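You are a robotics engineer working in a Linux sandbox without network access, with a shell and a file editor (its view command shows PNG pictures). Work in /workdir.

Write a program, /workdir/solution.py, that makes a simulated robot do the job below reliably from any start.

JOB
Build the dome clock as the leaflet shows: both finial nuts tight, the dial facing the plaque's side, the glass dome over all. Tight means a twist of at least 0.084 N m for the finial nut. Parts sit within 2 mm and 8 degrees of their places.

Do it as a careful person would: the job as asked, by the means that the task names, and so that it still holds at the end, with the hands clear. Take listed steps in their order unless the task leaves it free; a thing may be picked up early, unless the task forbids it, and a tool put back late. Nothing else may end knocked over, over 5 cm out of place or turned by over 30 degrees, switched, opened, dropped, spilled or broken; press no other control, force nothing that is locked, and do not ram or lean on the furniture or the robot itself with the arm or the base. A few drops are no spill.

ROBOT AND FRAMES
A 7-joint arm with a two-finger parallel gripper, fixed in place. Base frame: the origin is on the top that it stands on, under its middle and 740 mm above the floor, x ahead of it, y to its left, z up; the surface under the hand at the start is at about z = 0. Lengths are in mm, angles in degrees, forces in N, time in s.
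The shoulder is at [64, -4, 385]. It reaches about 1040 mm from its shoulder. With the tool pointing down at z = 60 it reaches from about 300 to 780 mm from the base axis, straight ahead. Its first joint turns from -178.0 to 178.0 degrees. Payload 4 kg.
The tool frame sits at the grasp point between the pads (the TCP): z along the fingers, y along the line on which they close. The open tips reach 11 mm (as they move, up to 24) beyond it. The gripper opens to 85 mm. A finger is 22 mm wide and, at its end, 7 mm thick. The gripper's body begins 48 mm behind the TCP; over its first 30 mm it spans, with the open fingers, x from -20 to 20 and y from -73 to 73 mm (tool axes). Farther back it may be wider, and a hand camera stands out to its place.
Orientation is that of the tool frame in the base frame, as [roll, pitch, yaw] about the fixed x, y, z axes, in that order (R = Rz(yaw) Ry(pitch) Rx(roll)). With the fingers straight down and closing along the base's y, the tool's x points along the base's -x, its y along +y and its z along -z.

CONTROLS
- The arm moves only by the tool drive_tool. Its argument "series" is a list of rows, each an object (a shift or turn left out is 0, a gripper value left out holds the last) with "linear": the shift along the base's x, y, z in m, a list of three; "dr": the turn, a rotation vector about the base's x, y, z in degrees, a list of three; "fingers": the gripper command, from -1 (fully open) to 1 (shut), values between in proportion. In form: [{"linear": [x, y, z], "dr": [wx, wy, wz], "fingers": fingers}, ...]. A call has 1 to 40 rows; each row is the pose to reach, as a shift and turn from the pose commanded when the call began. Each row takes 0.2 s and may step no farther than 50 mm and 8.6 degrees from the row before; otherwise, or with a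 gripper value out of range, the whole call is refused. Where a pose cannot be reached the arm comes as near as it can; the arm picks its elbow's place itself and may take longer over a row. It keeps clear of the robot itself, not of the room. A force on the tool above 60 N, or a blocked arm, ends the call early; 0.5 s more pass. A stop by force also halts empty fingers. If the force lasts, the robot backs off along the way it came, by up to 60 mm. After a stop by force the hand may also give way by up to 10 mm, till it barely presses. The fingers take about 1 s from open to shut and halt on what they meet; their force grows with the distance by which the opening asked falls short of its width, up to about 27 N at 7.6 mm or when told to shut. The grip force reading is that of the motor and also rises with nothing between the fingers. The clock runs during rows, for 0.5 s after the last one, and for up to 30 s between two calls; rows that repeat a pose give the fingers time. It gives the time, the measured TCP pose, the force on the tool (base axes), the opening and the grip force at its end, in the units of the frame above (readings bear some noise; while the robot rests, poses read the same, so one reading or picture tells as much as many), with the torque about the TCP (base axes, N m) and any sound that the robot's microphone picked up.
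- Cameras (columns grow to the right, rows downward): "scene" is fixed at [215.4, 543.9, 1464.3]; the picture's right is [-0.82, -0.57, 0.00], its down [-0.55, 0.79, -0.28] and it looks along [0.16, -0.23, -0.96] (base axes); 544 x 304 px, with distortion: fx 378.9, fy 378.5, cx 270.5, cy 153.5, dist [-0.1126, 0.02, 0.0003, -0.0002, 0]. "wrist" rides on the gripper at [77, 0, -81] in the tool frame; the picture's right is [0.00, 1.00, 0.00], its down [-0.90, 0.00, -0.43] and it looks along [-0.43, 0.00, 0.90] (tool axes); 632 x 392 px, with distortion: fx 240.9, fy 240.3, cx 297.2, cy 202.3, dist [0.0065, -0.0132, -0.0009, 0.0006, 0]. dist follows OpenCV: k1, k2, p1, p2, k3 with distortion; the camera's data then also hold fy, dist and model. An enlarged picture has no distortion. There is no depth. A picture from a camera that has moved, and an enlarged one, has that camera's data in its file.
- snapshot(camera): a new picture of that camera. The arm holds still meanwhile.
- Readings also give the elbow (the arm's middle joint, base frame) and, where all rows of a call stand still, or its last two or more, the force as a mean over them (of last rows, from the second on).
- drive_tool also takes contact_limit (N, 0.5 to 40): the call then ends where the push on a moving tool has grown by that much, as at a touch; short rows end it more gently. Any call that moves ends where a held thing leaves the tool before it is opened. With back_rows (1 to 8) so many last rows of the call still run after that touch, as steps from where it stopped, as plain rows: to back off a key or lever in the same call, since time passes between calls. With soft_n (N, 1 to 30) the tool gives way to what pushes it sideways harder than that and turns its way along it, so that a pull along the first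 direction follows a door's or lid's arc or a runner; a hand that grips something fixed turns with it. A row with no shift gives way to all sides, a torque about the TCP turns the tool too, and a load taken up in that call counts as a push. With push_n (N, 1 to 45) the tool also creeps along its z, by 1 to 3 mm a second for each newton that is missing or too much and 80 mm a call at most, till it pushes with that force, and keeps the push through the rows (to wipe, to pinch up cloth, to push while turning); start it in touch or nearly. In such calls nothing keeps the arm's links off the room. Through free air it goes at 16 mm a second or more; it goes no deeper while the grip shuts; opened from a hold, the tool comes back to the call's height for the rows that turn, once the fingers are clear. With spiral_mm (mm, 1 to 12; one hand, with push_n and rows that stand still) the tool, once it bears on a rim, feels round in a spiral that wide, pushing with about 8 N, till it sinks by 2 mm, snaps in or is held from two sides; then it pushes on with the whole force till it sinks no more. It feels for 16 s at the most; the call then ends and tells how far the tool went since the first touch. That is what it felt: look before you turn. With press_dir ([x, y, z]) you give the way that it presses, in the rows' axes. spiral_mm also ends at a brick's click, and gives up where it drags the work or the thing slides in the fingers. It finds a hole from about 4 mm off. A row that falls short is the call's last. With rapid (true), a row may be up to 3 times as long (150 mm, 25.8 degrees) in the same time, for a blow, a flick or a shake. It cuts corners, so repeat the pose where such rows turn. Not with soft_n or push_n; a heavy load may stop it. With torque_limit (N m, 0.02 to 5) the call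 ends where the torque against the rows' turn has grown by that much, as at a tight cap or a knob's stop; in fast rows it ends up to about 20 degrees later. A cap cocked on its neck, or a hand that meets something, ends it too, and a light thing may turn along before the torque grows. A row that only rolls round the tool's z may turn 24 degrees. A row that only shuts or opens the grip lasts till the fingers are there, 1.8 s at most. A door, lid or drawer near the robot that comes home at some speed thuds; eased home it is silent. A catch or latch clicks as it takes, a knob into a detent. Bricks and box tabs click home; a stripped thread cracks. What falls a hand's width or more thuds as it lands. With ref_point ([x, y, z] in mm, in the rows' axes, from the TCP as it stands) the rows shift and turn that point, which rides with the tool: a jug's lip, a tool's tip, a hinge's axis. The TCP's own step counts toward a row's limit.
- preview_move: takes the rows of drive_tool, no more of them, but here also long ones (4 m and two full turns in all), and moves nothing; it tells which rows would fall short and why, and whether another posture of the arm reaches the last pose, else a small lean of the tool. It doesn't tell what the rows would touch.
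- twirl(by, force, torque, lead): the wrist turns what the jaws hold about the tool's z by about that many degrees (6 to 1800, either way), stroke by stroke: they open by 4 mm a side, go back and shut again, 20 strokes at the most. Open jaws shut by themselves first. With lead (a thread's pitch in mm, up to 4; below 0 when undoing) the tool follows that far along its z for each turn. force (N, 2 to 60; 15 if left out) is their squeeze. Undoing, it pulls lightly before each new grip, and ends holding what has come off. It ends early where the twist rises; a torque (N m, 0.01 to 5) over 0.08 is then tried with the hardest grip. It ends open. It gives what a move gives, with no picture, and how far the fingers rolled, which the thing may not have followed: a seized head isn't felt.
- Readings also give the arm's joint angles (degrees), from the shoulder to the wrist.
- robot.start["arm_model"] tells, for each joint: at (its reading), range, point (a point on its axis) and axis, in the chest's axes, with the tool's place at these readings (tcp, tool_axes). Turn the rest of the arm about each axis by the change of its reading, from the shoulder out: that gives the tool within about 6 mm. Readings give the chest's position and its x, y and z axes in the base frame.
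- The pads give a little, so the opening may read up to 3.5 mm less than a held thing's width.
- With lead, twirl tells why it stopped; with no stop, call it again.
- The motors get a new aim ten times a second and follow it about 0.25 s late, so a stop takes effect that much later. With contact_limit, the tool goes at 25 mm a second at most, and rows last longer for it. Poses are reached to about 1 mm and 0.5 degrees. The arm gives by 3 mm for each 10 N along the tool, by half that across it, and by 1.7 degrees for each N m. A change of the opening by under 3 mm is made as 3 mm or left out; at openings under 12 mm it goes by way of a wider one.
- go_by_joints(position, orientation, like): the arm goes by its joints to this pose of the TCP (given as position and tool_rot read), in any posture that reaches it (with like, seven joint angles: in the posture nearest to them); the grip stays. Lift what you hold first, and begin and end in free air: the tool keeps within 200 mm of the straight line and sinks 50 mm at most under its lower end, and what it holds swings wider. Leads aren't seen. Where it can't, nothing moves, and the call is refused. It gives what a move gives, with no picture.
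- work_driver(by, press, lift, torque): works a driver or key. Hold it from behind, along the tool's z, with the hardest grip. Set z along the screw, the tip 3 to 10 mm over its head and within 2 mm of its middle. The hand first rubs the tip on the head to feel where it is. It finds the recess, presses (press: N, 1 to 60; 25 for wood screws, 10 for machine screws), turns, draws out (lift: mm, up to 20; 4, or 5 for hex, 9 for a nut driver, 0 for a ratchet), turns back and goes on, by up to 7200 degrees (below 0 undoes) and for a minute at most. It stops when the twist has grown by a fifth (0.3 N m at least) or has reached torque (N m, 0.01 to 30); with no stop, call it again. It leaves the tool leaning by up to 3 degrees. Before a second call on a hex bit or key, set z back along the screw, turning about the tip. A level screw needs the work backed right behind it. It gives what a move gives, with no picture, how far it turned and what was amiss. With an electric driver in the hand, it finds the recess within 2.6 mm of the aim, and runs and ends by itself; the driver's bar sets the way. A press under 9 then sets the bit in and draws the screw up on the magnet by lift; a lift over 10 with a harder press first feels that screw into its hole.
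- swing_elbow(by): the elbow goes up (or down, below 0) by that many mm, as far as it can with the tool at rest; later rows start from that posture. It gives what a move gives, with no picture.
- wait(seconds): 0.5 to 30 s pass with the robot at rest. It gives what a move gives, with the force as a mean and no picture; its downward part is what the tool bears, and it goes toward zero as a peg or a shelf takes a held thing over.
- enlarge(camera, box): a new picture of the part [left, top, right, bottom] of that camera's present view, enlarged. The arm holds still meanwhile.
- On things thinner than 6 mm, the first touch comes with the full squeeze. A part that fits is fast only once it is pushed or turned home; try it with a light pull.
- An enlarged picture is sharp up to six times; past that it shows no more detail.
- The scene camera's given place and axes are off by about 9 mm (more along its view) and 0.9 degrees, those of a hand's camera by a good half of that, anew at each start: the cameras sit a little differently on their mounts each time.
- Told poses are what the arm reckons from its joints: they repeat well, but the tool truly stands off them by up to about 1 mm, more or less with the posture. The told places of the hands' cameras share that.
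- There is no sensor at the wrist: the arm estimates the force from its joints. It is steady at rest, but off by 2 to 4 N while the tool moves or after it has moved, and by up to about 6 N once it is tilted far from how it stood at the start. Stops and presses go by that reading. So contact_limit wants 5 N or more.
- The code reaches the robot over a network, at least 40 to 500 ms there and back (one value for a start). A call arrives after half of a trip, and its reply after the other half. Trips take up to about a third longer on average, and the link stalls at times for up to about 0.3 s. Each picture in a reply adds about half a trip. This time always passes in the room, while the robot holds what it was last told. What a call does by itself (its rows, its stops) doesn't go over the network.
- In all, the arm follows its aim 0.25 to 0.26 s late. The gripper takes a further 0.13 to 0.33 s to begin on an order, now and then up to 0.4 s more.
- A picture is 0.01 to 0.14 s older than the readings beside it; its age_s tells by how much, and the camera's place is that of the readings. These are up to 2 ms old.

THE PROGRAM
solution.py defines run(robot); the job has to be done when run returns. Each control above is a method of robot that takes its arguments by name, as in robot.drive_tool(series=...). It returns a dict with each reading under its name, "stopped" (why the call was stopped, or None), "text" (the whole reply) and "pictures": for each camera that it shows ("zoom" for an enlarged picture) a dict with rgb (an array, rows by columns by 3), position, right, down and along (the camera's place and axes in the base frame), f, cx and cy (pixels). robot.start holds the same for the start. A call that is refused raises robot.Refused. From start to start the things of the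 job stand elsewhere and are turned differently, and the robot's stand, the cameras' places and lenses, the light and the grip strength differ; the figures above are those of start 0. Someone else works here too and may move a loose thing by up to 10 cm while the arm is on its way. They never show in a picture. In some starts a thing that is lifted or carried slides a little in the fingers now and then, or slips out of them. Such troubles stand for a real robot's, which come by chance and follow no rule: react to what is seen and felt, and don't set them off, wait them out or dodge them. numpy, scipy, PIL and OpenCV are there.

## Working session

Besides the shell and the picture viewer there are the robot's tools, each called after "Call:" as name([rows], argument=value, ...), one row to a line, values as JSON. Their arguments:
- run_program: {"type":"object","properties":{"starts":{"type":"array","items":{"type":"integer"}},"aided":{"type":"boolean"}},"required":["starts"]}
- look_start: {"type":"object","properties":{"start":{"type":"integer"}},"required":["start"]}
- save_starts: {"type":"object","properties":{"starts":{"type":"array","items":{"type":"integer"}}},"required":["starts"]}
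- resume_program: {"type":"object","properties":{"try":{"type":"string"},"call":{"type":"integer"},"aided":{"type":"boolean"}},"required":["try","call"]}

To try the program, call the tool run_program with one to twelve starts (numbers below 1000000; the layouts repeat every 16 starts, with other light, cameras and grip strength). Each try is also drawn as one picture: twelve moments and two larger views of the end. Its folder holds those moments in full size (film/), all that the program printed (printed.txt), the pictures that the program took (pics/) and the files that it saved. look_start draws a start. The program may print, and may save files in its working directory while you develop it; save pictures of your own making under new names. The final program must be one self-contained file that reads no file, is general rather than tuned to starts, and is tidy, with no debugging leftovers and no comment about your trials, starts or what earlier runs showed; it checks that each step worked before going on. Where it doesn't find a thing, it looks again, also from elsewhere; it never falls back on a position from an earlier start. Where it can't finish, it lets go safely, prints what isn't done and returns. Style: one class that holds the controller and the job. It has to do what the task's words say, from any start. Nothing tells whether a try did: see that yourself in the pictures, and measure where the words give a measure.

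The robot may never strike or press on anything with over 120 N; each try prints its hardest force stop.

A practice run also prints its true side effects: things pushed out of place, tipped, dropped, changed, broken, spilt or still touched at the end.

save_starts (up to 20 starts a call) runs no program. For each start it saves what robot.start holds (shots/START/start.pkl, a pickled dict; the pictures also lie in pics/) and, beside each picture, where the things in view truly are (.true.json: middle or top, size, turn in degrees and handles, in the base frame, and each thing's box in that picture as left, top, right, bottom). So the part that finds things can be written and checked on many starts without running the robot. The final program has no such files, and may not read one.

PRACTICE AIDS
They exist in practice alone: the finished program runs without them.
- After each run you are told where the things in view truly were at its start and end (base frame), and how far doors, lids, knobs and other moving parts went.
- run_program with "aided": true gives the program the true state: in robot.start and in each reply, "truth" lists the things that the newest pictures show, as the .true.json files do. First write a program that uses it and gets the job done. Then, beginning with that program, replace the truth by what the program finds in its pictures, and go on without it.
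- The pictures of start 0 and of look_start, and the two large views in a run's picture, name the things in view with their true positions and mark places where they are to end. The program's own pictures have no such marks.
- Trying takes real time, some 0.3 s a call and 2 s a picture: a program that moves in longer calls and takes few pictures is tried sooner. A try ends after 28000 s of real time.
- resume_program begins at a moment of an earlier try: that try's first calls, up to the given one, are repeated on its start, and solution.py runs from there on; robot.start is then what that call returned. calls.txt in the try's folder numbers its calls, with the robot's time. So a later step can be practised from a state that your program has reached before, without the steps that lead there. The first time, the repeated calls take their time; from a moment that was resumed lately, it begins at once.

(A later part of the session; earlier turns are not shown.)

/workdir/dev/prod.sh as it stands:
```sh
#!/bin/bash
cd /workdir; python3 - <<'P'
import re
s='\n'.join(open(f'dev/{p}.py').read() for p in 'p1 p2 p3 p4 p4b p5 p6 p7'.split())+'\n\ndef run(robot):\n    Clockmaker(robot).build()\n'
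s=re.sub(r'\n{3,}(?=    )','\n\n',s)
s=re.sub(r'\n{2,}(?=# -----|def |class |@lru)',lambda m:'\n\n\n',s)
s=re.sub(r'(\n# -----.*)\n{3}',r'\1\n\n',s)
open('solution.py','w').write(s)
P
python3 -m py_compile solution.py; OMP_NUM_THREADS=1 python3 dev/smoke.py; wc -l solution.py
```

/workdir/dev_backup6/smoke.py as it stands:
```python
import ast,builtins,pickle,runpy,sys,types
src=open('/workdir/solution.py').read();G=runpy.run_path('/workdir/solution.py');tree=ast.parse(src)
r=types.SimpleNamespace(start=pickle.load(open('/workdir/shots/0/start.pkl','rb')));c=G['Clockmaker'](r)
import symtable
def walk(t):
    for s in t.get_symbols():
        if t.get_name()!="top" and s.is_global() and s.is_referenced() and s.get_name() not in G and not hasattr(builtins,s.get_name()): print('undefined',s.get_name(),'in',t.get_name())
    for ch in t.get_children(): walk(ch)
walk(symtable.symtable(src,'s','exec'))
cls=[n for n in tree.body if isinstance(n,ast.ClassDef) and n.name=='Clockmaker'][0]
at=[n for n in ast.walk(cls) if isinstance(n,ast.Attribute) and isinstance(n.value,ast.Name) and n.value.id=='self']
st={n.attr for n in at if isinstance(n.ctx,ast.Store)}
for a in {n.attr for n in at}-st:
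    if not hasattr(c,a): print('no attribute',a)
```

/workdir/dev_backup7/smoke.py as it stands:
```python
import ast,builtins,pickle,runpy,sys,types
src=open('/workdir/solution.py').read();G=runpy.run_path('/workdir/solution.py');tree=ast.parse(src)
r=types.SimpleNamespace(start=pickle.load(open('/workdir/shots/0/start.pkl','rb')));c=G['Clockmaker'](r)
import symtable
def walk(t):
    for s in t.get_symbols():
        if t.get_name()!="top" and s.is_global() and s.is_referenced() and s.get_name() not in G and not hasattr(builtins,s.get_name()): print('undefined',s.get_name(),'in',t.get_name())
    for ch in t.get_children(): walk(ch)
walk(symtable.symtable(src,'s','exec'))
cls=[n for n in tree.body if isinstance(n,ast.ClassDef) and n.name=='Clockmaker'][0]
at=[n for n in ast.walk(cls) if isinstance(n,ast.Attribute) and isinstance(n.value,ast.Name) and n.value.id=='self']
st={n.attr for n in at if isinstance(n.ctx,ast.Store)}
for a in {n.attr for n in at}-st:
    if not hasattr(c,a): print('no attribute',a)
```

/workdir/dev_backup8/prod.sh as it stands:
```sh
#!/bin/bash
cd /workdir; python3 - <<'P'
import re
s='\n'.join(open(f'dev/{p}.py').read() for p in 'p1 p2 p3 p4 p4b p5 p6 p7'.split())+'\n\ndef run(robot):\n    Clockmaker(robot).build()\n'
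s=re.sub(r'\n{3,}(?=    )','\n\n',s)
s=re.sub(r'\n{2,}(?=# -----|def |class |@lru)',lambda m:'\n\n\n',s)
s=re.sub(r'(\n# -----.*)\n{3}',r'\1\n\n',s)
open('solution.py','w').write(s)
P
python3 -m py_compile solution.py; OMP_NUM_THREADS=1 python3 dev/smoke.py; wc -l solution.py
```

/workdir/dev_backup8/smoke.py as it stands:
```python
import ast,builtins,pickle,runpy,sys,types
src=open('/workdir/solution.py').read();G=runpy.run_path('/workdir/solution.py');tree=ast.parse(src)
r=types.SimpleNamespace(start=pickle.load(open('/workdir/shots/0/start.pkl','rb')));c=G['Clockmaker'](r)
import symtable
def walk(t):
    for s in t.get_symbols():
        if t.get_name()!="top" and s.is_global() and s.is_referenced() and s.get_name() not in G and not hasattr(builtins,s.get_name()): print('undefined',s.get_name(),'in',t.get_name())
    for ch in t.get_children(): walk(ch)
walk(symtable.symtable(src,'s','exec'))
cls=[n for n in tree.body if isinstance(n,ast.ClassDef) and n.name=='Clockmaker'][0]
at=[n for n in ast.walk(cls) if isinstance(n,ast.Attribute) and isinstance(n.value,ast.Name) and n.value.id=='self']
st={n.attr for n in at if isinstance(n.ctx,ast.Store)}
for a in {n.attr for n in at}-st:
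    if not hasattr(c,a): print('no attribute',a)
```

```bash
cd /workdir && bash dev/prod.sh && sed -n 1,420p solution.py
```

```text
2073 solution.py
"""Builds the dome clock of the leaflet with a 7-joint arm, a parallel gripper and a hand camera.

Every part has a small solid model. The models are fitted to the edges in enlarged pictures, on the
table, in the fingers and on the clock, and the same models keep the hand clear of its surroundings.
Lengths are in mm and angles in degrees; a pose is a 4 x 4 matrix in the robot's base frame.
"""
from functools import lru_cache
from itertools import combinations, product, takewhile
from types import SimpleNamespace

import cv2
import numpy as np
import scipy.fft
from scipy import ndimage
from scipy.spatial import ConvexHull
from scipy.spatial.distance import cdist
from scipy.spatial.transform import Rotation

X, Y, Z = np.eye(3)


class Record(SimpleNamespace):
    """A bundle of named values that is equal only to itself."""

    __eq__, __hash__ = object.__eq__, object.__hash__


class Trouble(Exception):
    """A step did not go as planned."""


class NoWay(Trouble):
    """The arm has no clear way to a pose."""


# ---------------------------------------------------------------------------------------- poses

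def unit(v):
    return np.asarray(v, float) / max(np.linalg.norm(v), 1e-12)


def shift(*v):
    """The pose that only translates, by a vector or by three numbers."""
    T = np.eye(4)
    T[:3, 3] = np.ravel(v)
    return T


def turn(axis, degrees=None):
    """The pose that only rotates, about an axis or by a rotation vector in degrees."""
    T = np.eye(4)
    vector = np.radians(axis) if degrees is None else unit(axis) * np.radians(degrees)
    T[:3, :3] = cv2.Rodrigues(np.asarray(vector, float))[0]
    return T


def frame(x, z, origin=(0, 0, 0)):
    """The pose with this z axis and an x axis as near to the given one as can be."""
    T = shift(origin)
    z = unit(z)
    y = unit(np.cross(z, x))
    T[:3, :3] = np.column_stack([np.cross(y, z), y, z])
    return T


def swing(a, b):
    """The smallest rotation that takes direction a to direction b."""
    axis = np.cross(a, b)
    return turn(axis if np.linalg.norm(axis) > 1e-9 else np.cross(a, [0.6, 0.7, 0.4]), angle(a, b))


def inverse(T):
    U = np.eye(4)
    U[:3, :3] = T[:3, :3].T
    U[:3, 3] = -T[:3, :3].T @ T[:3, 3]
    return U


def placed(T, origin):
    """T with its origin put elsewhere."""
    return shift(np.asarray(origin, float) - T[:3, 3]) @ T


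def carry(T, points):
    return np.asarray(points, float) @ T[:3, :3].T + T[:3, 3]


def twist(A, B):
    """The rotation vector, in degrees, that turns pose A into pose B."""
    return Rotation.from_matrix(B[:3, :3] @ A[:3, :3].T).as_rotvec(degrees=True)


def angle(a, b):
    return np.degrees(np.arccos(np.clip(unit(a) @ unit(b), -1, 1)))


def bearing(v):
    return np.degrees(np.arctan2(v[1], v[0]))


def heading(degrees):
    return turn(Z, degrees)[:3, 0]


def wrap(degrees, period=360):
    return (degrees + period / 2) % period - period / 2


def pointing(towards, lean=0, origin=(0, 0, 0)):
    """The tool pointing down with its camera towards a bearing; a positive lean raises the camera."""
    return frame(heading(towards), -Z, origin) @ turn(Y, lean)


# --------------------------------------------------------------------------------- solid models

def lathe(*profile, at=np.eye(4), sides=36):
    """The corners of a convex solid of revolution with the profile (radius, height), ..."""
    a = np.arange(sides) * 2 * np.pi / sides
    grown = 1 + (np.pi / sides) ** 2 / 3
    return carry(at, [(r * grown * np.cos(t), r * grown * np.sin(t), z) for r, z in profile for t in a])


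def prism(outline, low, high, at=np.eye(4)):
    return carry(at, [(x, y, z) for x, y in outline for z in (low, high)])


def block(x0, x1, y0, y1, z0, z1, at=np.eye(4)):
    return prism([(x0, y0), (x1, y0), (x1, y1), (x0, y1)], z0, z1, at)


def bore(at, radius, bevel=0.0, owner=0):
    """The rims of a hole that opens along the z axis of a pose, as (start, end, normal, owner) edges."""
    a = np.arange(25) * 2 * np.pi / 24
    out = np.column_stack([np.cos(a), np.sin(a), 0 * a])
    rims = [(out * (radius + bevel), np.tile(Z, (25, 1)))]
    if bevel:
        rims.append((out * radius - Z * bevel, (Z - out) / np.sqrt(2)))
    return [(carry(at, p[:-1]), carry(at, p[1:]), n[:-1] @ at[:3, :3].T, owner) for p, n in rims]


def window(at, x, y):
    """The rim of a rectangular opening, given by half its sides, as edges like those of a bore."""
    corners = carry(at, [(x, y, 0), (-x, y, 0), (-x, -y, 0), (x, -y, 0)])
    return [(corners, np.roll(corners, 1, axis=0), np.tile(at[:3, 2], (4, 1)), 0)]


def model(solids, bores=(), glass=(), grain=2.5):
    """A model made of convex solids: their faces, their edges and points spread over their surface."""
    hulls, edges, cloud = [], [], []
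    for index, corners in enumerate([*solids, *glass]):
        hull = ConvexHull(corners)
        normals = hull.equations[:, :3]
        face, side = np.nonzero(hull.neighbors > np.arange(len(normals))[:, None])
        other = hull.neighbors[face, side]
        bend = np.sum(normals[face] * normals[other], axis=1)
        ends = [corners[hull.simplices[face, (side + k) % 3]] for k in (1, 2)]
        real = bend < 0.99999
        edges.append((ends[0][real], ends[1][real], normals[face][real], normals[other][real],
                      bend[real] < 0.95, np.full(real.sum(), index)))
        low, high = corners.min(axis=0), corners.max(axis=0)
        hulls.append(Record(corners=corners[hull.vertices], planes=np.unique(hull.equations.round(5), axis=0),
                            low=low, high=high, middle=(low + high) / 2, radius=np.linalg.norm(high - low) / 2,
                            opaque=index < len(solids)))
        triangles = corners[hull.simplices]
        steps = np.ceil(np.linalg.norm(triangles - np.roll(triangles, 1, axis=1), axis=2).max(axis=1) / grain)
        for n in np.unique(steps).astype(int):
            i, j = np.triu_indices(n + 1)
            cloud.append((np.column_stack([i, j - i, n - j]) / n @ triangles[steps == n]).reshape(-1, 3))
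    for a, b, normal, owner in (rim for hole in bores for rim in hole):
        edges.append((a, b, normal, normal, np.ones(len(a), bool), np.full(len(a), owner)))
    a, b, left, right, sharp, owner = (np.concatenate(column) for column in zip(*edges))
    corners = np.concatenate([hull.corners for hull in hulls])
    cloud = np.concatenate([corners, *cloud])
    cloud = cloud[np.unique(np.floor(cloud / grain) @ [1, 1e3, 1e6], return_index=True)[1]]
    middle = (corners.min(axis=0) + corners.max(axis=0)) / 2
    return Record(hulls=hulls, a=a, b=b, left=left, right=right, sharp=sharp, owner=owner, cloud=cloud,
                  corners=corners, middle=middle, radius=np.linalg.norm(corners - middle, axis=1).max())


def hidden(points, eye, shape, T=np.eye(4), margin=0.0, owner=None, glass=False):
    """Which of the points a model at pose T hides from the eye."""
    back = inverse(T)
    points, eye = carry(back, points), carry(back, eye)
    rays = eye - points
    covered = np.zeros(len(points), bool)
    length = np.sum(rays * rays, axis=1)

    def passing(body):
        along = np.clip(np.sum((body.middle - points) * rays, axis=1) / length, 0, 1)
        return np.linalg.norm(points + rays * along[:, None] - body.middle, axis=1) < body.radius + 2 * max(margin, 0)

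    for index, hull in enumerate(shape.hulls if passing(shape).any() else ()):
        near = passing(hull) & ~covered & (owner != index)
        if (hull.opaque or glass) and near.any():
            slope = rays[near] @ hull.planes[:, :3].T
            slope[np.abs(slope) < 1e-9] = 1e-9
            cut = (margin - points[near] @ hull.planes[:, :3].T - hull.planes[:, 3]) / slope
            enter = np.where(slope < 0, cut, 0).max(axis=1).clip(0, None)
            covered[near] = enter < np.where(slope > 0, cut, 1).min(axis=1).clip(None, 1)
    return covered


def touches(shape, T, cloud, margin, below):
    """Whether a model, at pose T or straight above it, comes within a margin of points not well below all of it."""
    corners = carry(T, shape.corners)
    low, high = corners.min(axis=0), corners.max(axis=0)
    near = cloud[cloud[:, 2] > low[2] - below]
    for axis in (0, 1):
        near = near[(near[:, axis] > low[axis] - 2 * margin) & (near[:, axis] < high[axis] + 2 * margin)]
    return len(near) > 0 and hidden(near, T[:3, 3] - 1e6 * Z, shape, T, margin, glass=True).any()


# ---------------------------------------------------------------------------------------- things

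ROD, PIN_CIRCLE, PLATE_TOP, BOARD_TOP, MAT_TOP = 39.05, 22.0, 19.5, 9.0, 0.45
OVER, FACING = turn(X, 180), turn(X, 90)
SIDES = (1, -1)


class Kind:
    """A kind of thing. Its origin lies on its axis, where it sits on the part below it.

    period: the turn about its axis that leaves it unchanged; 0 if it is round.
    holds: where the pads take it, as (point, bearing of the closing axis, width, depths of the fingertips).
    rests: the attitudes in which to look for it, as (tilt, turn about its own axis).
    paint: for those of its solids that don't have its colour, how far they differ: 0 if uncertain, -1 if plainly.
    host, entry: the kind of part that guides it to its seat, and from how far above the seat.
    drops: from how high above its seat it may be let go.
    settles: the tilt from which it still comes to stand upright when it is let go.
    """

    def __init__(self, name, shape, period=0, holds=(), rests=((0, 0),), colour="brass", paint=(),
                 host=None, entry=0.0, drops=(0.7, 3), settles=5.0):
        self.name, self.shape, self.period, self.holds, self.rests = name, shape, period, holds, rests
        self.colour, self.paint = colour, dict(paint)
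        self.host, self.entry, self.drops, self.settles = host, entry, drops, settles

    def nearest(self, goal, T):
        """Of the poses that its symmetry makes equal to a goal, the one nearest to pose T."""
        spin = bearing((inverse(goal) @ swing(T[:3, 2], goal[:3, 2]) @ T)[:3, 0])
        return goal @ turn(Z, spin - wrap(spin, self.period) if self.period else spin)

    def variants(self, T):
        """Poses that its symmetry makes equal to pose T, among them those with a level y axis."""
        if not self.period:
            T = frame(Z if abs(T[2, 2]) < 0.999 else X, T[:3, 2], T[:3, 3])
        return [T @ turn(Z, spin) for spin in range(0, 360, self.period or 15)]


def tilts(*angles, spins=(0,)):
    return [(0, 0)] + [(tilt, spin) for tilt in angles for spin in spins]


def pin(radius, low, high, x=0.0, y=0.0, bevel=0.9):
    return lathe((radius, low), (radius, high - bevel), (radius - bevel, high), at=shift(x, y, 0), sides=20)


BASE = Kind("base", model(
    [lathe((64, 0), (64, 7), (58.1, 13.4), sides=72), lathe((49.3, 13.4), (49.3, 17.3), (47.75, PLATE_TOP), sides=72),
     pin(4, PLATE_TOP, 23.4), block(-17.1, 17.1, -65.7, -60, 0.6, 9)]
    + [pin(2.5, PLATE_TOP, 98.7, s * ROD, bevel=1.2) for s in SIDES]), 360)
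CUP = Kind("guard cup", model(
    [lathe((10, 0), (10, 5)), lathe((12, 5), (12, 11.6), (11, 12.8))],
    [bore(shift(0, 0, 12.8), 2.75, 1.3, 1), bore(OVER, 4.3, 0.8)]),
    holds=[(8.3 * Z, 90, 23.5, (4.5, 3, 2))], rests=tilts(25, 45, 68, 90, 115, 150, 180),
    host=BASE, entry=3.9, drops=[0.7], settles=35)
CARRIER = Kind("pendulum carrier", model(
    [lathe((1.7, 0), (2.5, 0.9), (2.5, 38)), lathe((7, 8), (7, 11.3), (5.5, 12.9)), pin(1.6, 51.8, 58, bevel=0.4),
     lathe((4.5, 37.8), (6.25, 39.3), (6.25, 50), (4.5, 51.8))]
    + [carry(turn(Z, a), solid) for a in (45, 135, 225, 315) for solid in (
        block(0, PIN_CIRCLE, -2.05, 2.05, 8.1, 10.4), pin(1.8, 10.6, 19.3, PIN_CIRCLE),
        lathe((4.95, 8), (4.95, 10.6), at=shift(PIN_CIRCLE, 0, 0), sides=24))]), 90,
    holds=[(44.5 * Z, spin, 12, (7, 4)) for spin in range(0, 90, 15)], rests=tilts(22, 45, 70, 90, 112, spins=(0, 45)),
    host=CUP, entry=8.0, settles=25)
BALL = Kind("pendulum ball", model(
    [lathe(*[(8.5 * np.sin(t), 7.5 - 8.5 * np.cos(t)) for t in np.linspace(0.49, 3.07, 18)])], [bore(OVER, 2.1, 0.8)]),
    holds=[(7.5 * Z, 90, 16, (4.5, 3, 2))], host=CARRIER, entry=8.7, drops=(2.5, 4), settles=10)
PLINTH = Kind("column plinth", model(
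    [lathe((7.25, 0), (8.8, 1.7), (8.8, 8.3), (7.25, 10))], [bore(shift(0, 0, 10), 2.8, 0.9), bore(OVER, 2.8, 0.9)]),
    holds=[(5 * Z, 90, 16.5, (3.3, 2, 1))], rests=tilts(25, 46, 68, 90),
    host=BASE, entry=79.2, drops=(0.7, 3, 6, 9), settles=35)
COLUMN = Kind("fluted column", model(
    [lathe((5.87, 0), (5.87, 55.9)), lathe((6.25, 2.8), (6.25, 53.1))], [bore(shift(0, 0, 55.9), 2.8), bore(OVER, 2.8)]),
    holds=[(45 * Z, 90, 12, (10, 3.5, 2))], rests=tilts(15, 30, 45, 60, 75, 90), colour="ivory",
    host=BASE, entry=69.2, drops=(0.7, 3, 6, 9))
PLATFORM = Kind("platform", model(
    [prism([(s * (ROD + 8.05 * np.cos(t)), 8.05 * np.sin(t)) for s in SIDES for t in np.linspace(-1.31, 1.31, 11)]
           + [(s * 19.2, k * 13.05) for s in SIDES for k in SIDES], 0, 4)] + [pin(2, 4, 11.8, s * 12) for s in SIDES],
    [bore(shift(s * ROD, 0, 2) @ T @ shift(0, 0, 2), 2.75) for s in SIDES for T in (np.eye(4), OVER)]), 180,
    holds=[(2 * Z, 90, 26, (5, 0.5))], rests=tilts(15, spins=(0, 90)) + [(90, 90), (150, 90)],
    host=BASE, entry=13.2, drops=(0.7, 3, 6, 9), settles=60)
NUT = Kind("finial nut", model(
    [lathe((6.4, 0), (7.15, 0.8), (7.15, 10.3), (6.4, 11.1)), lathe((3, 11.1), (3, 13.3)),
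     lathe((3.4, 13.3), (5, 14.2), (4.5, 17.2), (0.3, 25.3))], [bore(OVER, 2.75, 0.9)]),
    holds=[(5.5 * Z, 90, 13.5, (3.8, 2.5, 1.5))], rests=tilts(65, 90, 115), host=PLATFORM, entry=9.2, settles=25)
MOVEMENT = Kind("movement", model(
    [block(-22, 22, -12, 12, 0, 50), lathe((26, 13.5), (26, 16.3), at=shift(0, 0, 28.2) @ FACING, sides=48)],
    [bore(shift(s * 10, 0, 50), 1.95) for s in SIDES] + [bore(shift(s * 12, 0, 0) @ OVER, 2.25) for s in SIDES]
    + [window(shift(s * 22, 0, 26) @ turn(Y, s * 90), 16, 10.4) for s in SIDES]
    + [bore(shift(0, -16.3, 28.2) @ FACING, 24.6, owner=1)]), 360,
    holds=[(46 * Z, side, 44, (13, 8, 4)) for side in (0, 180)]
    + [(30 * Z - 2.15 * Y, side, 28.3, (7, 1)) for side in (90, 270)],
    rests=tilts(22, 68, 88, 110, spins=(0, 90, 180, 270)) + [(180, 0)], paint={1: -0.3},
    host=PLATFORM, entry=7.8, settles=15)
CREST = Kind("crest", model(
    [prism([(s * x, z) for s in SIDES for x, z in ((17, 0), (17, 4.8), (6.3, 12.5))], -2.05, 2.05, FACING),
     lathe((6.5, -1.98), (6.5, 1.98), at=shift(0, 0, 13) @ FACING)]
    + [lathe((5.05, -1.98), (5.05, 1.98), at=shift(s * 14, 0, 5) @ FACING) for s in SIDES]
    + [lathe((0.9, -6), (1.65, -5.2), (1.65, 0), at=shift(s * 10, 0, 0), sides=16) for s in SIDES],
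    [bore(shift(x, 0, z) @ turn(X, s * 90) @ shift(0, 0, 2.1), r) for s in SIDES
     for x, z, r in ((0, 13, 3), (14, 5, 2), (-14, 5, 2))]), 180,
    holds=[(11 * Z, 90, 4, (5,)), (5 * Z, 0, 38, (3.5, 0.5))],
    rests=[(90, 90), (70, 90), (110, 90), (125, 0), (145, 0), (165, 0)],
    host=MOVEMENT, entry=6.0, drops=(0.7, 3, 3.9, 4.6), settles=0)
DOME = Kind("glass dome", model(
    [lathe((5.7, 154), (5.7, 163.5)), lathe((9.6, 163.5), (10.9, 164.8), (10.9, 174.4), (8, 177.8))],
    glass=[lathe((51, 2.7), *[(51 * np.cos(t), 107 + 49 * np.sin(t)) for t in np.linspace(0, 1.45, 9)], sides=48),
           lathe((53.4, 0), (53.4, 2.7), sides=48)], grain=5),
    holds=[(169.5 * Z, 90, 21.5, (7,))], host=BASE, entry=146.0)
LEFT_BOARD = Kind("pendulum board", model(
    [block(-94.5, 94.5, -114.5, 114.5, 0, BOARD_TOP), pin(8, 9, 21, 47, -14.5), pin(3.7, 9, 12, 64.8, -84.5)]
    + [solid for x in (-69.3, -19.3) for solid in [pin(2.3, 9, 16, x, 26)] + [
        part for y in (-34.5, -84.5) for part in (pin(4.5, 9, 15, x, y), pin(1.7, 15, 22, x, y))]], grain=3.5), 360)
RIGHT_BOARD = Kind("movement board", model(
    [block(-74.5, 74.5, -114.5, 114.5, 0, BOARD_TOP)] + [pin(2.2, 9, 16, x, -89) for x in (-45.5, 4.5)]
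    + [block(x - 3, x + 3, -38, -22, 9, 19) for x in (-27, 25)] + [pin(4, 9, 20, x, 29.7) for x in (33.3, 53.3)],
    grain=3.5), 360)
LEAFLET = Kind("leaflet", model(
    [prism([(0, 0), (0, 3.3), (151, 266), (193, 0)], -212, 212, frame(Y, X))], grain=7), 360)
STAND = Kind("stand", model(
    [lathe((111, 0), (111, 70)), block(-95, 122, -134, 217, 66, 101), lathe((36, 100), (36, 700), at=shift(-50, 165, 0)),
     lathe((46, 100), (46, 440), at=shift(60, 0, 0))], grain=6))
HOLDERS = [(LEFT_BOARD, COLUMN, shift(-45.7, 85.5, 9)), (LEFT_BOARD, COLUMN, shift(29.3, 85.5, 9)),
           (RIGHT_BOARD, PLATFORM, shift(-0.9, -29.8, 19)), (RIGHT_BOARD, CREST, shift(43.3, 29.7, 20.1))]
PEDESTAL = np.array([47, -14.5, 21 - BOARD_TOP])  # the widest post of the pendulum board, and its height
BOARDS = (LEFT_BOARD, RIGHT_BOARD)
STEPS = ([(CUP, shift(0, 0, 19.5)), (CARRIER, shift(0, 0, 24.7))]
         + [(BALL, turn(Z, a) @ shift(PIN_CIRCLE, 0, 35.3)) for a in (45, 225, 135, 315)]
         + [(part, shift(s * ROD, 0, z)) for part, z in ((PLINTH, 19.5), (COLUMN, 29.5)) for s in SIDES]
         + [(PLATFORM, shift(0, 0, 85.5))] + [(NUT, shift(s * ROD, 0, 89.5)) for s in SIDES]
         + [(MOVEMENT, shift(0, 0, 89.5)), (CREST, shift(0, 0, 139.5)), (DOME, shift(0, 0, 13.7))])


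# --------------------------------------------------------------------------------- hand and arm

SHOULDER = np.array([60.0, 0.0, 384.8])
UPPER_ARM, FOREARM, WRIST = 420.8, 314.3, 309.5
RANGES = np.array([160, 116, 90, 144, 150, 110, 163])
MAST = 86.0  # beyond this angle of the first joint the upper arm nears the mast on the robot's stand


def fingertip(gap):
    """How far the fingertips reach beyond the TCP at an opening."""
    return np.sqrt(57.5 ** 2 - (gap / 2 - 5.7) ** 2) - 33


@lru_cache(None)
def hand(gap, whole=True):
    """The gripper in the tool frame, whole or only as far as its own camera sees it."""
    y, z = gap / 2, fingertip(gap)
    side = frame(Y, X)
    links = [([(y, z), (y + 7.5, z), (y + 7.5, z - 37.5), (y, z - 37.5)], 11),
             ([(y + 7, z - 7), (y + 13, z - 7), (y + 19, z - 35), (y + 7, z - 35)], 9),
             ([(y, z - 40), (y + 8, z - 36), (y + 17, z - 38), (y + 17, z - 50), (y + 1, z - 56)], 15),
             ([(y + 16, z - 41), (y + 31, z - 43), (y + 34, z - 52), (y / 5 + 63, z - 92), (30, -88)], 13),
             ([(y * 0.8 + 1, z * 0.75 - 51), (y * 0.8 + 14, z * 0.75 - 51), (24, -80), (5, -80)], 20)]
    solids = [prism([(s * a, b) for a, b in outline], -half, half, side) for outline, half in links for s in (1, -1)]
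    solids.append(block(-20, 20, -40, 40, -80, -50))
    if whole:
        solids += [lathe((36, -74), (46, -105), (48, -355), sides=12), block(56, 108, -24, 24, -114, -70),
                   block(0, 77, -49, 49, -192, -130), block(-64, 0, -26, 26, -143, -103)]
    return model(solids, grain=50)


TIPS = model([prism([(s * x, z) for s in SIDES for x, z in ((10.9, -26.4), (10.9, 7.4), (8.4, 10.9))], k * a, k * b, FACING)
              for k in SIDES for a, b in ((42.6, 44.1), (44.1, 49.2))], grain=50)  # of the wide open fingers


def excess(q):
    """By how much joint angles go beyond each of the limits within which the arm moves with ease."""
    return np.r_[np.abs(q) - RANGES, q[0] - MAST, 15 - q[3]]


def posture(T, near):
    """Joint angles, well within their ranges, that put the tool at a pose, and how awkward they are.

    There are none for a pose from which the wrist could not rise past the shoulder.
    """
    wrist = T[:3, 3] - WRIST * T[:3, 2] - SHOULDER
    span = np.linalg.norm(wrist)
    best = None, np.inf
    if span > 726 or np.linalg.norm(np.maximum(wrist, [-np.inf, -np.inf, 0])) < 262:
        return best
    elbow = np.degrees(np.arccos((span ** 2 - UPPER_ARM ** 2 - FOREARM ** 2) / (2 * UPPER_ARM * FOREARM)))
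    for swivel in (0, 15, -15, 30, -30, 45, -45):
        bent = turn(Z, -swivel) @ turn(Y, elbow)
        v = UPPER_ARM * Z + FOREARM * bent[:3, 2]
        out = wrist[0] ** 2 + wrist[1] ** 2 - v[1] ** 2
        if out < 40 ** 2 or abs(swivel) > best[1]:
            continue
        first = bearing(wrist) - bearing([out ** 0.5, v[1]])
        second = bearing([wrist[2], out ** 0.5]) - bearing([v[2], v[0]])
        rest = (turn(Z, first) @ turn(Y, second) @ bent)[:3, :3].T @ T[:3, :3] * [-1, -1, 1]
        a, b = bearing(rest[:, 2]), angle(rest[:, 2], Z)
        c = bearing(((turn(Z, a) @ turn(Y, b))[:3, :3].T @ rest)[:, 0])
        for fifth, sixth, seventh in ((-a, b, -c), (180 - a, -b, 180 - c)):
            q = wrap(np.array([first, second, swivel, elbow, fifth, sixth, seventh]))
            cost = abs(swivel) + 0.3 * abs(q[4]) + max(0, 12 - abs(q[5])) + 0.05 * np.abs(q - near).sum()
            if cost < best[1] and excess(q).max() < 0:
                best = q, cost
    return best[0], best[1] + 3 * max(0, elbow - 128)


def limbs(q):
    """The elbow's and the wrist's places and the tool's pose at some joint angles."""
    elbow = shift(SHOULDER) @ turn(Z, q[0]) @ turn(Y, q[1]) @ turn(Z, -q[2]) @ shift(Z * UPPER_ARM)
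    wrist = elbow @ turn(Y, q[3]) @ turn(Z, -q[4]) @ shift(Z * FOREARM)
    return elbow[:3, 3], wrist[:3, 3], wrist @ turn(Y, q[5]) @ turn(Z, 180 - q[6]) @ shift(Z * WRIST)
```

```bash
cd /workdir && sed -n 420,760p solution.py
```

```text
def nudged(q, T):
    """Joint angles near to q that come close to a pose near to theirs."""
    for _ in range(3):
        here = limbs(q)[2]
        gaps = [np.r_[U[:3, 3] - here[:3, 3], 5 * twist(here, U)] for U in [T] + [limbs(q + e)[2] for e in np.eye(7)]]
        q = q + np.linalg.lstsq(np.vstack([np.transpose(gaps[1:]), 0.5 * np.eye(7)]), np.r_[gaps[0], np.zeros(7)])[0]
    return q


def legs(start, end):
    """The joint angles that part a move into legs which are short and hardly sag."""
    for count in range(int(np.abs(end - start).max() / 70) + 1, 10):
        joints = np.linspace(start, end, 2 * count + 1)
        heights = np.array([limbs(q)[2][2, 3] for q in joints])
        if np.all(heights[1::2] > np.minimum(heights[:-1:2], heights[2::2]) - 30):
            break
    return joints[2::2]


def passes(elbow, wrist, cloud):
    """Whether the forearm stays clear of a cloud of points, leaving out those on the robot's own stand."""
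    points = cloud[(cloud[:, 2] > min(elbow[2], wrist[2]) - 60) & (np.hypot(cloud[:, 0], cloud[:, 1]) > 220)] - wrist
    along = np.clip(points @ unit(elbow - wrist), 0, FOREARM)
    return not np.any(np.linalg.norm(points - along[:, None] * unit(elbow - wrist), axis=1) < 60)


# --------------------------------------------------------------------------------------- vision

def project(view, points):
    """The pixels and depths at which a view shows points."""
    local = (np.asarray(points, float) - view.pose[:3, 3]) @ view.pose[:3, :3]
    depth = np.maximum(local[..., 2], 1e-3)
    return local[..., :2] * (view.f / depth)[..., None] + view.centre, depth


def rays(view, pixels):
    flat = (np.asarray(pixels, float) - view.centre) / view.f
    return np.concatenate([flat, np.ones(flat.shape[:-1] + (1,))], axis=-1) @ view.pose[:3, :3].T


def inside(view, pixels, border=2):
    size = np.array(view.rgb.shape[1::-1])
    return np.all((pixels >= border) & (pixels < size - 1 - border), axis=-1)


def sample(image, pixels):
    """An image's values at an array of pixels with two leading axes."""
    return cv2.remap(image, pixels.astype(np.float32), None, cv2.INTER_LINEAR, borderMode=cv2.BORDER_REPLICATE)


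@lru_cache(18)
def blurred(view, blur):
    mix = np.array([[0.2, 0.25, 0.15], [0.0, 0.9, -0.9], [0.7, -0.7, 0.0]], np.float32)
    return cv2.GaussianBlur(cv2.transform(view.rgb.astype(np.float32), mix), (0, 0), max(blur, 0.7))


def channels(view, blur):
    """Brightness and two colour differences of a view, smoothed by about so many pixels."""
    return blurred(view, round(2 * max(blur, 0.5) ** 0.5) ** 2 / 4)


def outline(shape, T, view, blockers=(), count=200):
    """Points on those edges of a model that a view can show, with the edges' directions, in the model's frame."""
    eye = carry(inverse(T), view.pose[:3, 3])
    sight = eye - shape.a
    sight /= np.linalg.norm(sight, axis=1, keepdims=True)
    left, right = np.sum(sight * shape.left, axis=1), np.sum(sight * shape.right, axis=1)
    shown = np.nonzero((left * right < 0) | (shape.sharp & (np.minimum(left, right) > 0.05)))[0]
    span = shape.b[shown] - shape.a[shown]
    length = np.linalg.norm(np.cross(span, sight[shown]), axis=1) + 1e-9
    total = np.cumsum(length)
    spacing = total[-1] / count / 12
    marks = (np.arange(12 * count) + 0.5) * spacing
    edge = np.searchsorted(total, marks)
    points = shape.b[shown[edge]] - span[edge] * ((total[edge] - marks) / length[edge])[:, None]
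    framed = np.nonzero(inside(view, project(view, carry(T, points))[0], 4))[0]
    stride = max(1, round(len(framed) / count))
    points, edge = points[framed[::stride]], edge[framed[::stride]]
    keep = ~hidden(points, eye, shape, margin=-0.04, owner=shape.owner[shown[edge]])
    world = carry(T, points)
    for other, at, margin in list(blockers) + view.blockers:
        if keep.any():
            keep[keep] = ~hidden(world[keep], view.pose[:3, 3], other, at, margin)
    along = span[edge][keep]
    return points[keep], along / np.linalg.norm(along, axis=1, keepdims=True), stride * spacing


def edge_geometry(view, T, points, along):
    """Pixels, depths and the unit normals in the picture of edge points."""
    pixels, depth = project(view, carry(T, points))
    tangent = project(view, carry(T, points + 0.05 * along))[0] - pixels
    tangent /= np.linalg.norm(tangent, axis=1, keepdims=True) + 1e-12
    return pixels, depth, tangent[:, ::-1] * [1, -1]


def find_edges(view, pixels, normal, reach):
    """For each pixel the offset along its normal, within about reach pixels, to the likeliest edge, and its strength."""
    step = max(0.7, reach / 5)
    image = channels(view, 0.8 * step)
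    offsets = np.arange(-11, 12) * step
    line = pixels[:, None] + normal[:, None] * offsets[:, None]
    tangent = (normal[:, ::-1] * [1, -1] * 1.6 * step)[:, None]
    profile = sum(sample(image, line + k * tangent) for k in (-1, 0, 1)) / 3
    slope = np.linalg.norm(profile[:, 2:] - profile[:, :-2], axis=2) / (profile[:, 1:-1, 0] + 25)
    centre, before, after = slope[:, 1:-1], slope[:, :-2], slope[:, 2:]
    offsets = offsets[2:-2]
    strength = centre ** 2 / (centre ** 2 + 0.07 ** 2) * ((centre >= before) & (centre > after))
    best = np.argmax(strength * np.sqrt(np.sqrt(centre)) * np.exp(-0.5 * (offsets / reach) ** 2), axis=1)
    rows = np.arange(len(best))
    a, b, c = before[rows, best], centre[rows, best], after[rows, best]
    fraction = np.clip(0.5 * (c - a) / np.maximum(2 * b - a - c, 1e-6), -0.5, 0.5)
    return offsets[best] + fraction * step, strength[rows, best]


def fit(shape, T, views, others=(), reaches=(1.2, 0.7, 0.35, 0.2), slack=(20, 20, 20, 60, 60, 60),
        prior=None, count=200, axes=np.eye(3)):
    """Moves a model until its edges lie on the edges in the views, each of which may be a little out of place.

    slack is how far the pose may plausibly differ from the prior, along and about the three given axes.
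    Returns the pose, the share of the model's edges that the views confirm, and the length confirmed.
    """
    prior = T if prior is None else prior
    both = np.kron(np.eye(2), axes)
    stiffness = both / np.square(np.asarray(slack, float)) @ both.T
    firmness = np.eye(3) / (0.25 if len(views) > 1 else 0.001) ** 2
    offsets = np.zeros((len(views), 3))
    for reach in reaches:
        edges = []
        for view, offset in zip(views, offsets):
            points, along, spacing = outline(shape, T, view, others, count)
            if len(points) >= 6:
                pixels, depth, normal = edge_geometry(view, shift(offset) @ T, points, along)
                grain = depth.mean() / view.f
                away, strength = find_edges(view, pixels, normal, max(reach / grain, 1.0))
                edges.append(Record(view=view, offset=offset, points=points, targets=pixels + normal * away[:, None],
                                    normal=normal, strength=strength, grain=grain, spacing=spacing))
        if not edges:
            return T, 0.0, 0.0
        for narrowing in (1.0, 0.7, 0.5, 0.4):
            middle = carry(T, shape.middle)
            hessian = stiffness.copy()
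            gradient = stiffness @ np.r_[carry(prior, shape.middle) - middle, twist(T, prior)]
            for e in edges:
                world = carry(T, e.points)
                pixels, depth = project(e.view, world + e.offset)
                miss = np.sum((e.targets - pixels) * e.normal, axis=1) * depth / e.view.f
                slant = np.sum(e.normal * (pixels - e.view.centre), axis=1) / e.view.f
                push = np.column_stack([e.normal, -slant]) @ e.view.pose[:3, :3].T
                jacobian = np.hstack([push, np.radians(np.cross(world - middle, push))])
                width = max(reach * narrowing, 0.5 * e.grain)
                weight = e.strength / (1 + (miss / width) ** 2) ** 2 * 40 / count / (0.08 + 0.3 * e.grain) ** 2
                e.hessian = jacobian.T @ (jacobian * weight[:, None])
                e.gradient = jacobian.T @ ((miss + push @ e.offset) * weight)
                e.give = np.linalg.inv(e.hessian[:3, :3] + firmness)
                e.hits = np.sum(e.strength * np.exp(-0.5 * (miss / (0.07 + 0.5 * e.grain)) ** 2))
                hessian += e.hessian - e.hessian[:, :3] @ e.give @ e.hessian[:3]
                gradient += e.gradient - e.hessian[:, :3] @ e.give @ e.gradient[:3]
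            step = np.linalg.solve(hessian, gradient)
            T = shift(middle + step[:3]) @ turn(step[3:]) @ shift(-middle) @ T
            for e in edges:
                e.offset[:] = e.give @ (e.gradient - e.hessian @ step)[:3]
    share = sum(e.hits for e in edges) / sum(len(e.points) for e in edges)
    return T, share, sum(e.hits * e.spacing for e in edges) / len(views)


# -------------------------------------------------------------------------------- finding things

CHANCE = 0.12


def camera_pose(shot):
    T = shift(shot["position"])
    T[:3, :3] = Rotation.from_matrix(np.column_stack([shot["right"], shot["down"], shot["along"]])).as_matrix()
    return T


def grid(x0, x1, y0, y1, step, z=0.0, at=np.eye(4)):
    """Points in rows and columns on a level plane."""
    x, y = np.meshgrid(np.arange(x0, x1, step), np.arange(y0, y1, step))
    return carry(at, np.stack([x, y, np.full(x.shape, z)], axis=-1))


def shades(view):
    """The logarithms of a view's red, green and blue."""
    return np.log(cv2.GaussianBlur(view.rgb.astype(np.float32), (0, 0), 0.7) + 10)


@lru_cache(6)
def evidence(view, colour, wood):
    """1 where a view has a colour and -1 where it has not, judged against the shades of the boards' wood."""
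    r, g, b = (shade - level for shade, level in zip(cv2.split(shades(view)), wood))
    glare = np.clip(g + wood[1] - 5.42, 0, 1) * 6
    cues = {"brass": g - b + 0.4 * (g - r) + glare - 0.15, "paper": np.minimum(b - 0.1, b - r - 0.2), "wood": 0.25 + r - g}
    if colour == "ivory":  # paler than wood and warmer than the mat, but so is the sheen on the table
        window = min(int(22 * view.f / view.pose[2, 3]), 127) * 2 + 1
        around = cv2.medianBlur(np.clip(100 * (b - r + 1), 0, 255).astype(np.uint8), window) / np.float32(100) - 1
        cues[colour] = 2 * np.min([0.19 - np.abs(b - r - 0.29), np.abs(b - r - around) - 0.08, b + 0.6], axis=0)
    return np.clip(cues[colour] / 0.1, -1, 1)


def open_sight(view, others=()):
    """The pixels of a view that neither the fingers nor those of some other things that have a margin cover."""
    mask = np.ones(view.rgb.shape[:2], np.uint8)
    for shape, T, margin in view.blockers + list(others):
        middle, depth = project(view, carry(T, shape.middle))
        for hull in shape.hulls:
            if hull.opaque and margin > 0 and (depth < 2 * shape.radius or inside(view, middle, -2 * shape.radius * view.f / depth)):
                pixels, depths = project(view, carry(T, hull.corners))
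                if depths.max() > 5:
                    polygon = cv2.convexHull(np.clip(pixels, -20000, 20000).round().astype(np.int32))
                    cv2.fillConvexPoly(mask, polygon, 0)
                    cv2.polylines(mask, [polygon], True, 0, int(2 * margin * view.f / max(depths.mean(), 60)) + 2)
    return mask


def flatten(view, image, points, mask):
    """The values of an image of a view at a grid of points, and where a mask lets the view show these points."""
    pixels, depth = project(view, points)
    shown = inside(view, pixels) & (depth > 30)
    pixels = np.clip(pixels, -10, 10000)
    return sample(image, pixels), shown & (sample(mask, pixels) > 0)


def consensus(views, colour, wood, points, others=()):
    """How well the views agree that each point of a grid has a colour, from -1 to 1."""
    total, weights = np.zeros((2, *points.shape[:2]), np.float32)
    for view in views:
        value, shown = flatten(view, evidence(view, colour, wood), points, open_sight(view, others))
        total += value * shown
        weights += shown
    return (total - 0.5) / (weights + 0.5)


def find_mat(views):
    """The pose of the green work mat, with x along it and y away from the robot, and the shades of the wooden boards on it."""
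    points = grid(-300, 1100, -700, 1000, 5.0)
    layers = [flatten(view, cv2.GaussianBlur(shades(view), (0, 0), 1.2), points, open_sight(view)) for view in views]
    green = np.max([np.where(shown, np.minimum(s[..., 1] - s[..., 0], 2 * (s[..., 1] - s[..., 2]) + 0.25), -1)
                    for s, shown in layers], axis=0)
    mask = (green > np.sort(green, axis=None)[-1000] - 0.12).astype(np.uint8)
    mask = cv2.morphologyEx(mask, cv2.MORPH_OPEN, np.ones((4, 4), np.uint8))
    rough = patches(np.float32(mask), points, lambda x, y: np.maximum(abs(x) - 410, abs(y) - 145), 40, range(0, 180, 3), 450)[0]
    mask &= np.all(np.abs(carry(inverse(rough), points)) < [440, 170, 1], axis=-1)  # the glass of the dome looks green, too
    if not mask.any():
        raise Trouble("the work mat is not in sight")
    centre, size, direction = cv2.minAreaRect(points[mask > 0][:, :2].astype(np.float32))
    mat = shift(*centre, 0) @ turn(Z, direction + 90 * (size[0] < size[1]))
    mat = mat @ turn(Z, 180 * (mat[:3, 1] @ mat[:3, 3] < 0))
    boards = (mask == 0) & np.all(np.abs(carry(inverse(mat), points)) < [300, 110, 1], axis=-1)
    return mat, tuple(np.median(np.concatenate([s[shown & boards] for s, shown in layers[1:]]), axis=0))


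def on_level(poses, sights, height=0.0):
    """Where sight lines, each given in its own camera's frame, meet a level plane."""
    lines = np.einsum("nij,nj->ni", poses[:, :3, :3], sights)
    return poses[:, :2, 3] + lines[:, :2] * ((height - poses[:, 2, 3]) / lines[:, 2])[:, None]


def landmarks(views):
    """Spots that two views from different places both show, as the told poses and the sight lines of both."""
    sift = cv2.SIFT_create(1000, contrastThreshold=0.01, enable_precise_upscale=True)
    marks, pairs = [], []
    for view in views:
        points, looks = sift.detectAndCompute(cv2.cvtColor(view.rgb, cv2.COLOR_RGB2GRAY), open_sight(view))
        if len(points) > 20:
            sights = rays(view, [point.pt for point in points]) @ view.pose[:3, :3]
            poses = np.tile(view.told, (len(points), 1, 1))
            marks.append(Record(looks=looks, sights=sights, poses=poses, places=on_level(poses, sights)))
    for a, b in combinations(marks, 2):
        near = (cdist(a.places, b.places) < 35).astype(np.uint8)
        if np.abs(a.poses[0] - b.poses[0]).max() > 5 and near.sum() > 500:
            choices = [m for m in cv2.BFMatcher().knnMatch(a.looks, b.looks, 2, near) if len(m) == 2]
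            sure = [(m.queryIdx, m.trainIdx) for m, rival in choices if m.distance < min(0.7 * rival.distance, 250)]
            if len(sure) > 5:
                i, j = np.transpose(sure)
                pairs.append((a.poses[i], a.sights[i], b.poses[j], b.sights[j]))
    if not pairs:
        raise Trouble("the hand camera could not be calibrated")
    return [np.concatenate(column) for column in zip(*pairs)]


def calibrate(views):
    """Finds how the hand camera really sits, from the grain of the table and the boards seen from several places.

    Returns the correction of the camera's told pose and the places at which the table was recognised.
    """
    poses, sights, other_poses, other_sights = landmarks(views)

    def gaps(error, height):
        correction = shift(error[:3]) @ turn(error[3:])
        return on_level(poses @ correction, sights, height) - on_level(other_poses @ correction, other_sights, height)

    def settle(error, widths, heights):
        for width in widths:
            misses = np.linalg.norm([gaps(error, height) for height in heights], axis=2)
            height, weight = np.take(heights, misses.argmin(axis=0)), 1 / (1 + (misses.min(axis=0) / width) ** 2)
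            miss, *others = ((gaps(error + e, height) * weight[:, None]).ravel() for e in 0.01 * np.eye(7, 6, -1))
            error = error - np.linalg.lstsq(np.transpose(others - miss) / 0.01, miss)[0]
        return np.sum(weight ** 2), error

    rough = settle(np.zeros(6), np.geomspace(12, 0.8, 12), [0.0])[1]
    up = np.r_[poses[0, 2, :3], 0, 0, 0]
    error = max((settle(rough + up * rise, np.geomspace(1.5, 0.5, 8), [0.0, BOARD_TOP]) for rise in (0, 4.5, 9)),
                key=lambda result: result[0])[1]
    correction = shift(error[:3]) @ turn(error[3:])
    return correction, on_level(poses @ correction, sights)[np.linalg.norm(gaps(error, 0.0), axis=1) < 0.6]


def best_views(views, place, others=(), most=7):
    """The sharpest views that show a place, each from another side."""
    chosen = []
    for view in sorted(views, key=lambda view: project(view, place)[1] / view.f):
        eye = view.pose[:3, 3]
        if (inside(view, project(view, place)[0], 8) and all(angle(eye - place, v.pose[:3, 3] - place) > 6 for v in chosen)
                and not any(hidden(place[None], eye, shape, T)[0] for shape, T, _ in view.blockers + list(others))):
            chosen.append(view)
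    return chosen[:most]


def patches(scores, points, distance, band, headings, reach=230):
    """The likeliest poses, best first, of a patch in a map. distance tells how far outside of it a point lies."""
    step = np.linalg.norm(points[0, 1] - points[0, 0])
    along = bearing(points[0, 1] - points[0, 0])
    reach = reach // step * step
    matches = []
    for yaw in headings:
        around = grid(-reach, reach + 1, -reach, reach + 1, step, at=turn(Z, -yaw))
        outside = distance(around[..., 0], around[..., 1])
        stencil = np.select([outside < -band, outside < 0, outside < band], [0.1, 1, -1]).astype(np.float32)
        matches.append(cv2.filter2D(scores, -1, stencil, borderType=cv2.BORDER_CONSTANT))
    match, poses = np.max(matches, axis=0), []
    for _ in range(3):
        best = np.unravel_index(match.argmax(), match.shape)
        poses.append(shift(points[best] * [1, 1, 0]) @ turn(Z, along + headings[np.argmax([m[best] for m in matches])]))
        match[np.linalg.norm(points - points[best], axis=-1) < 30] = -np.inf
    return poses


def attitudes(kind, tilt, spin):
    """A kind of thing at a tilt in all headings, with its middle over the origin and its lowest point level with it."""
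```

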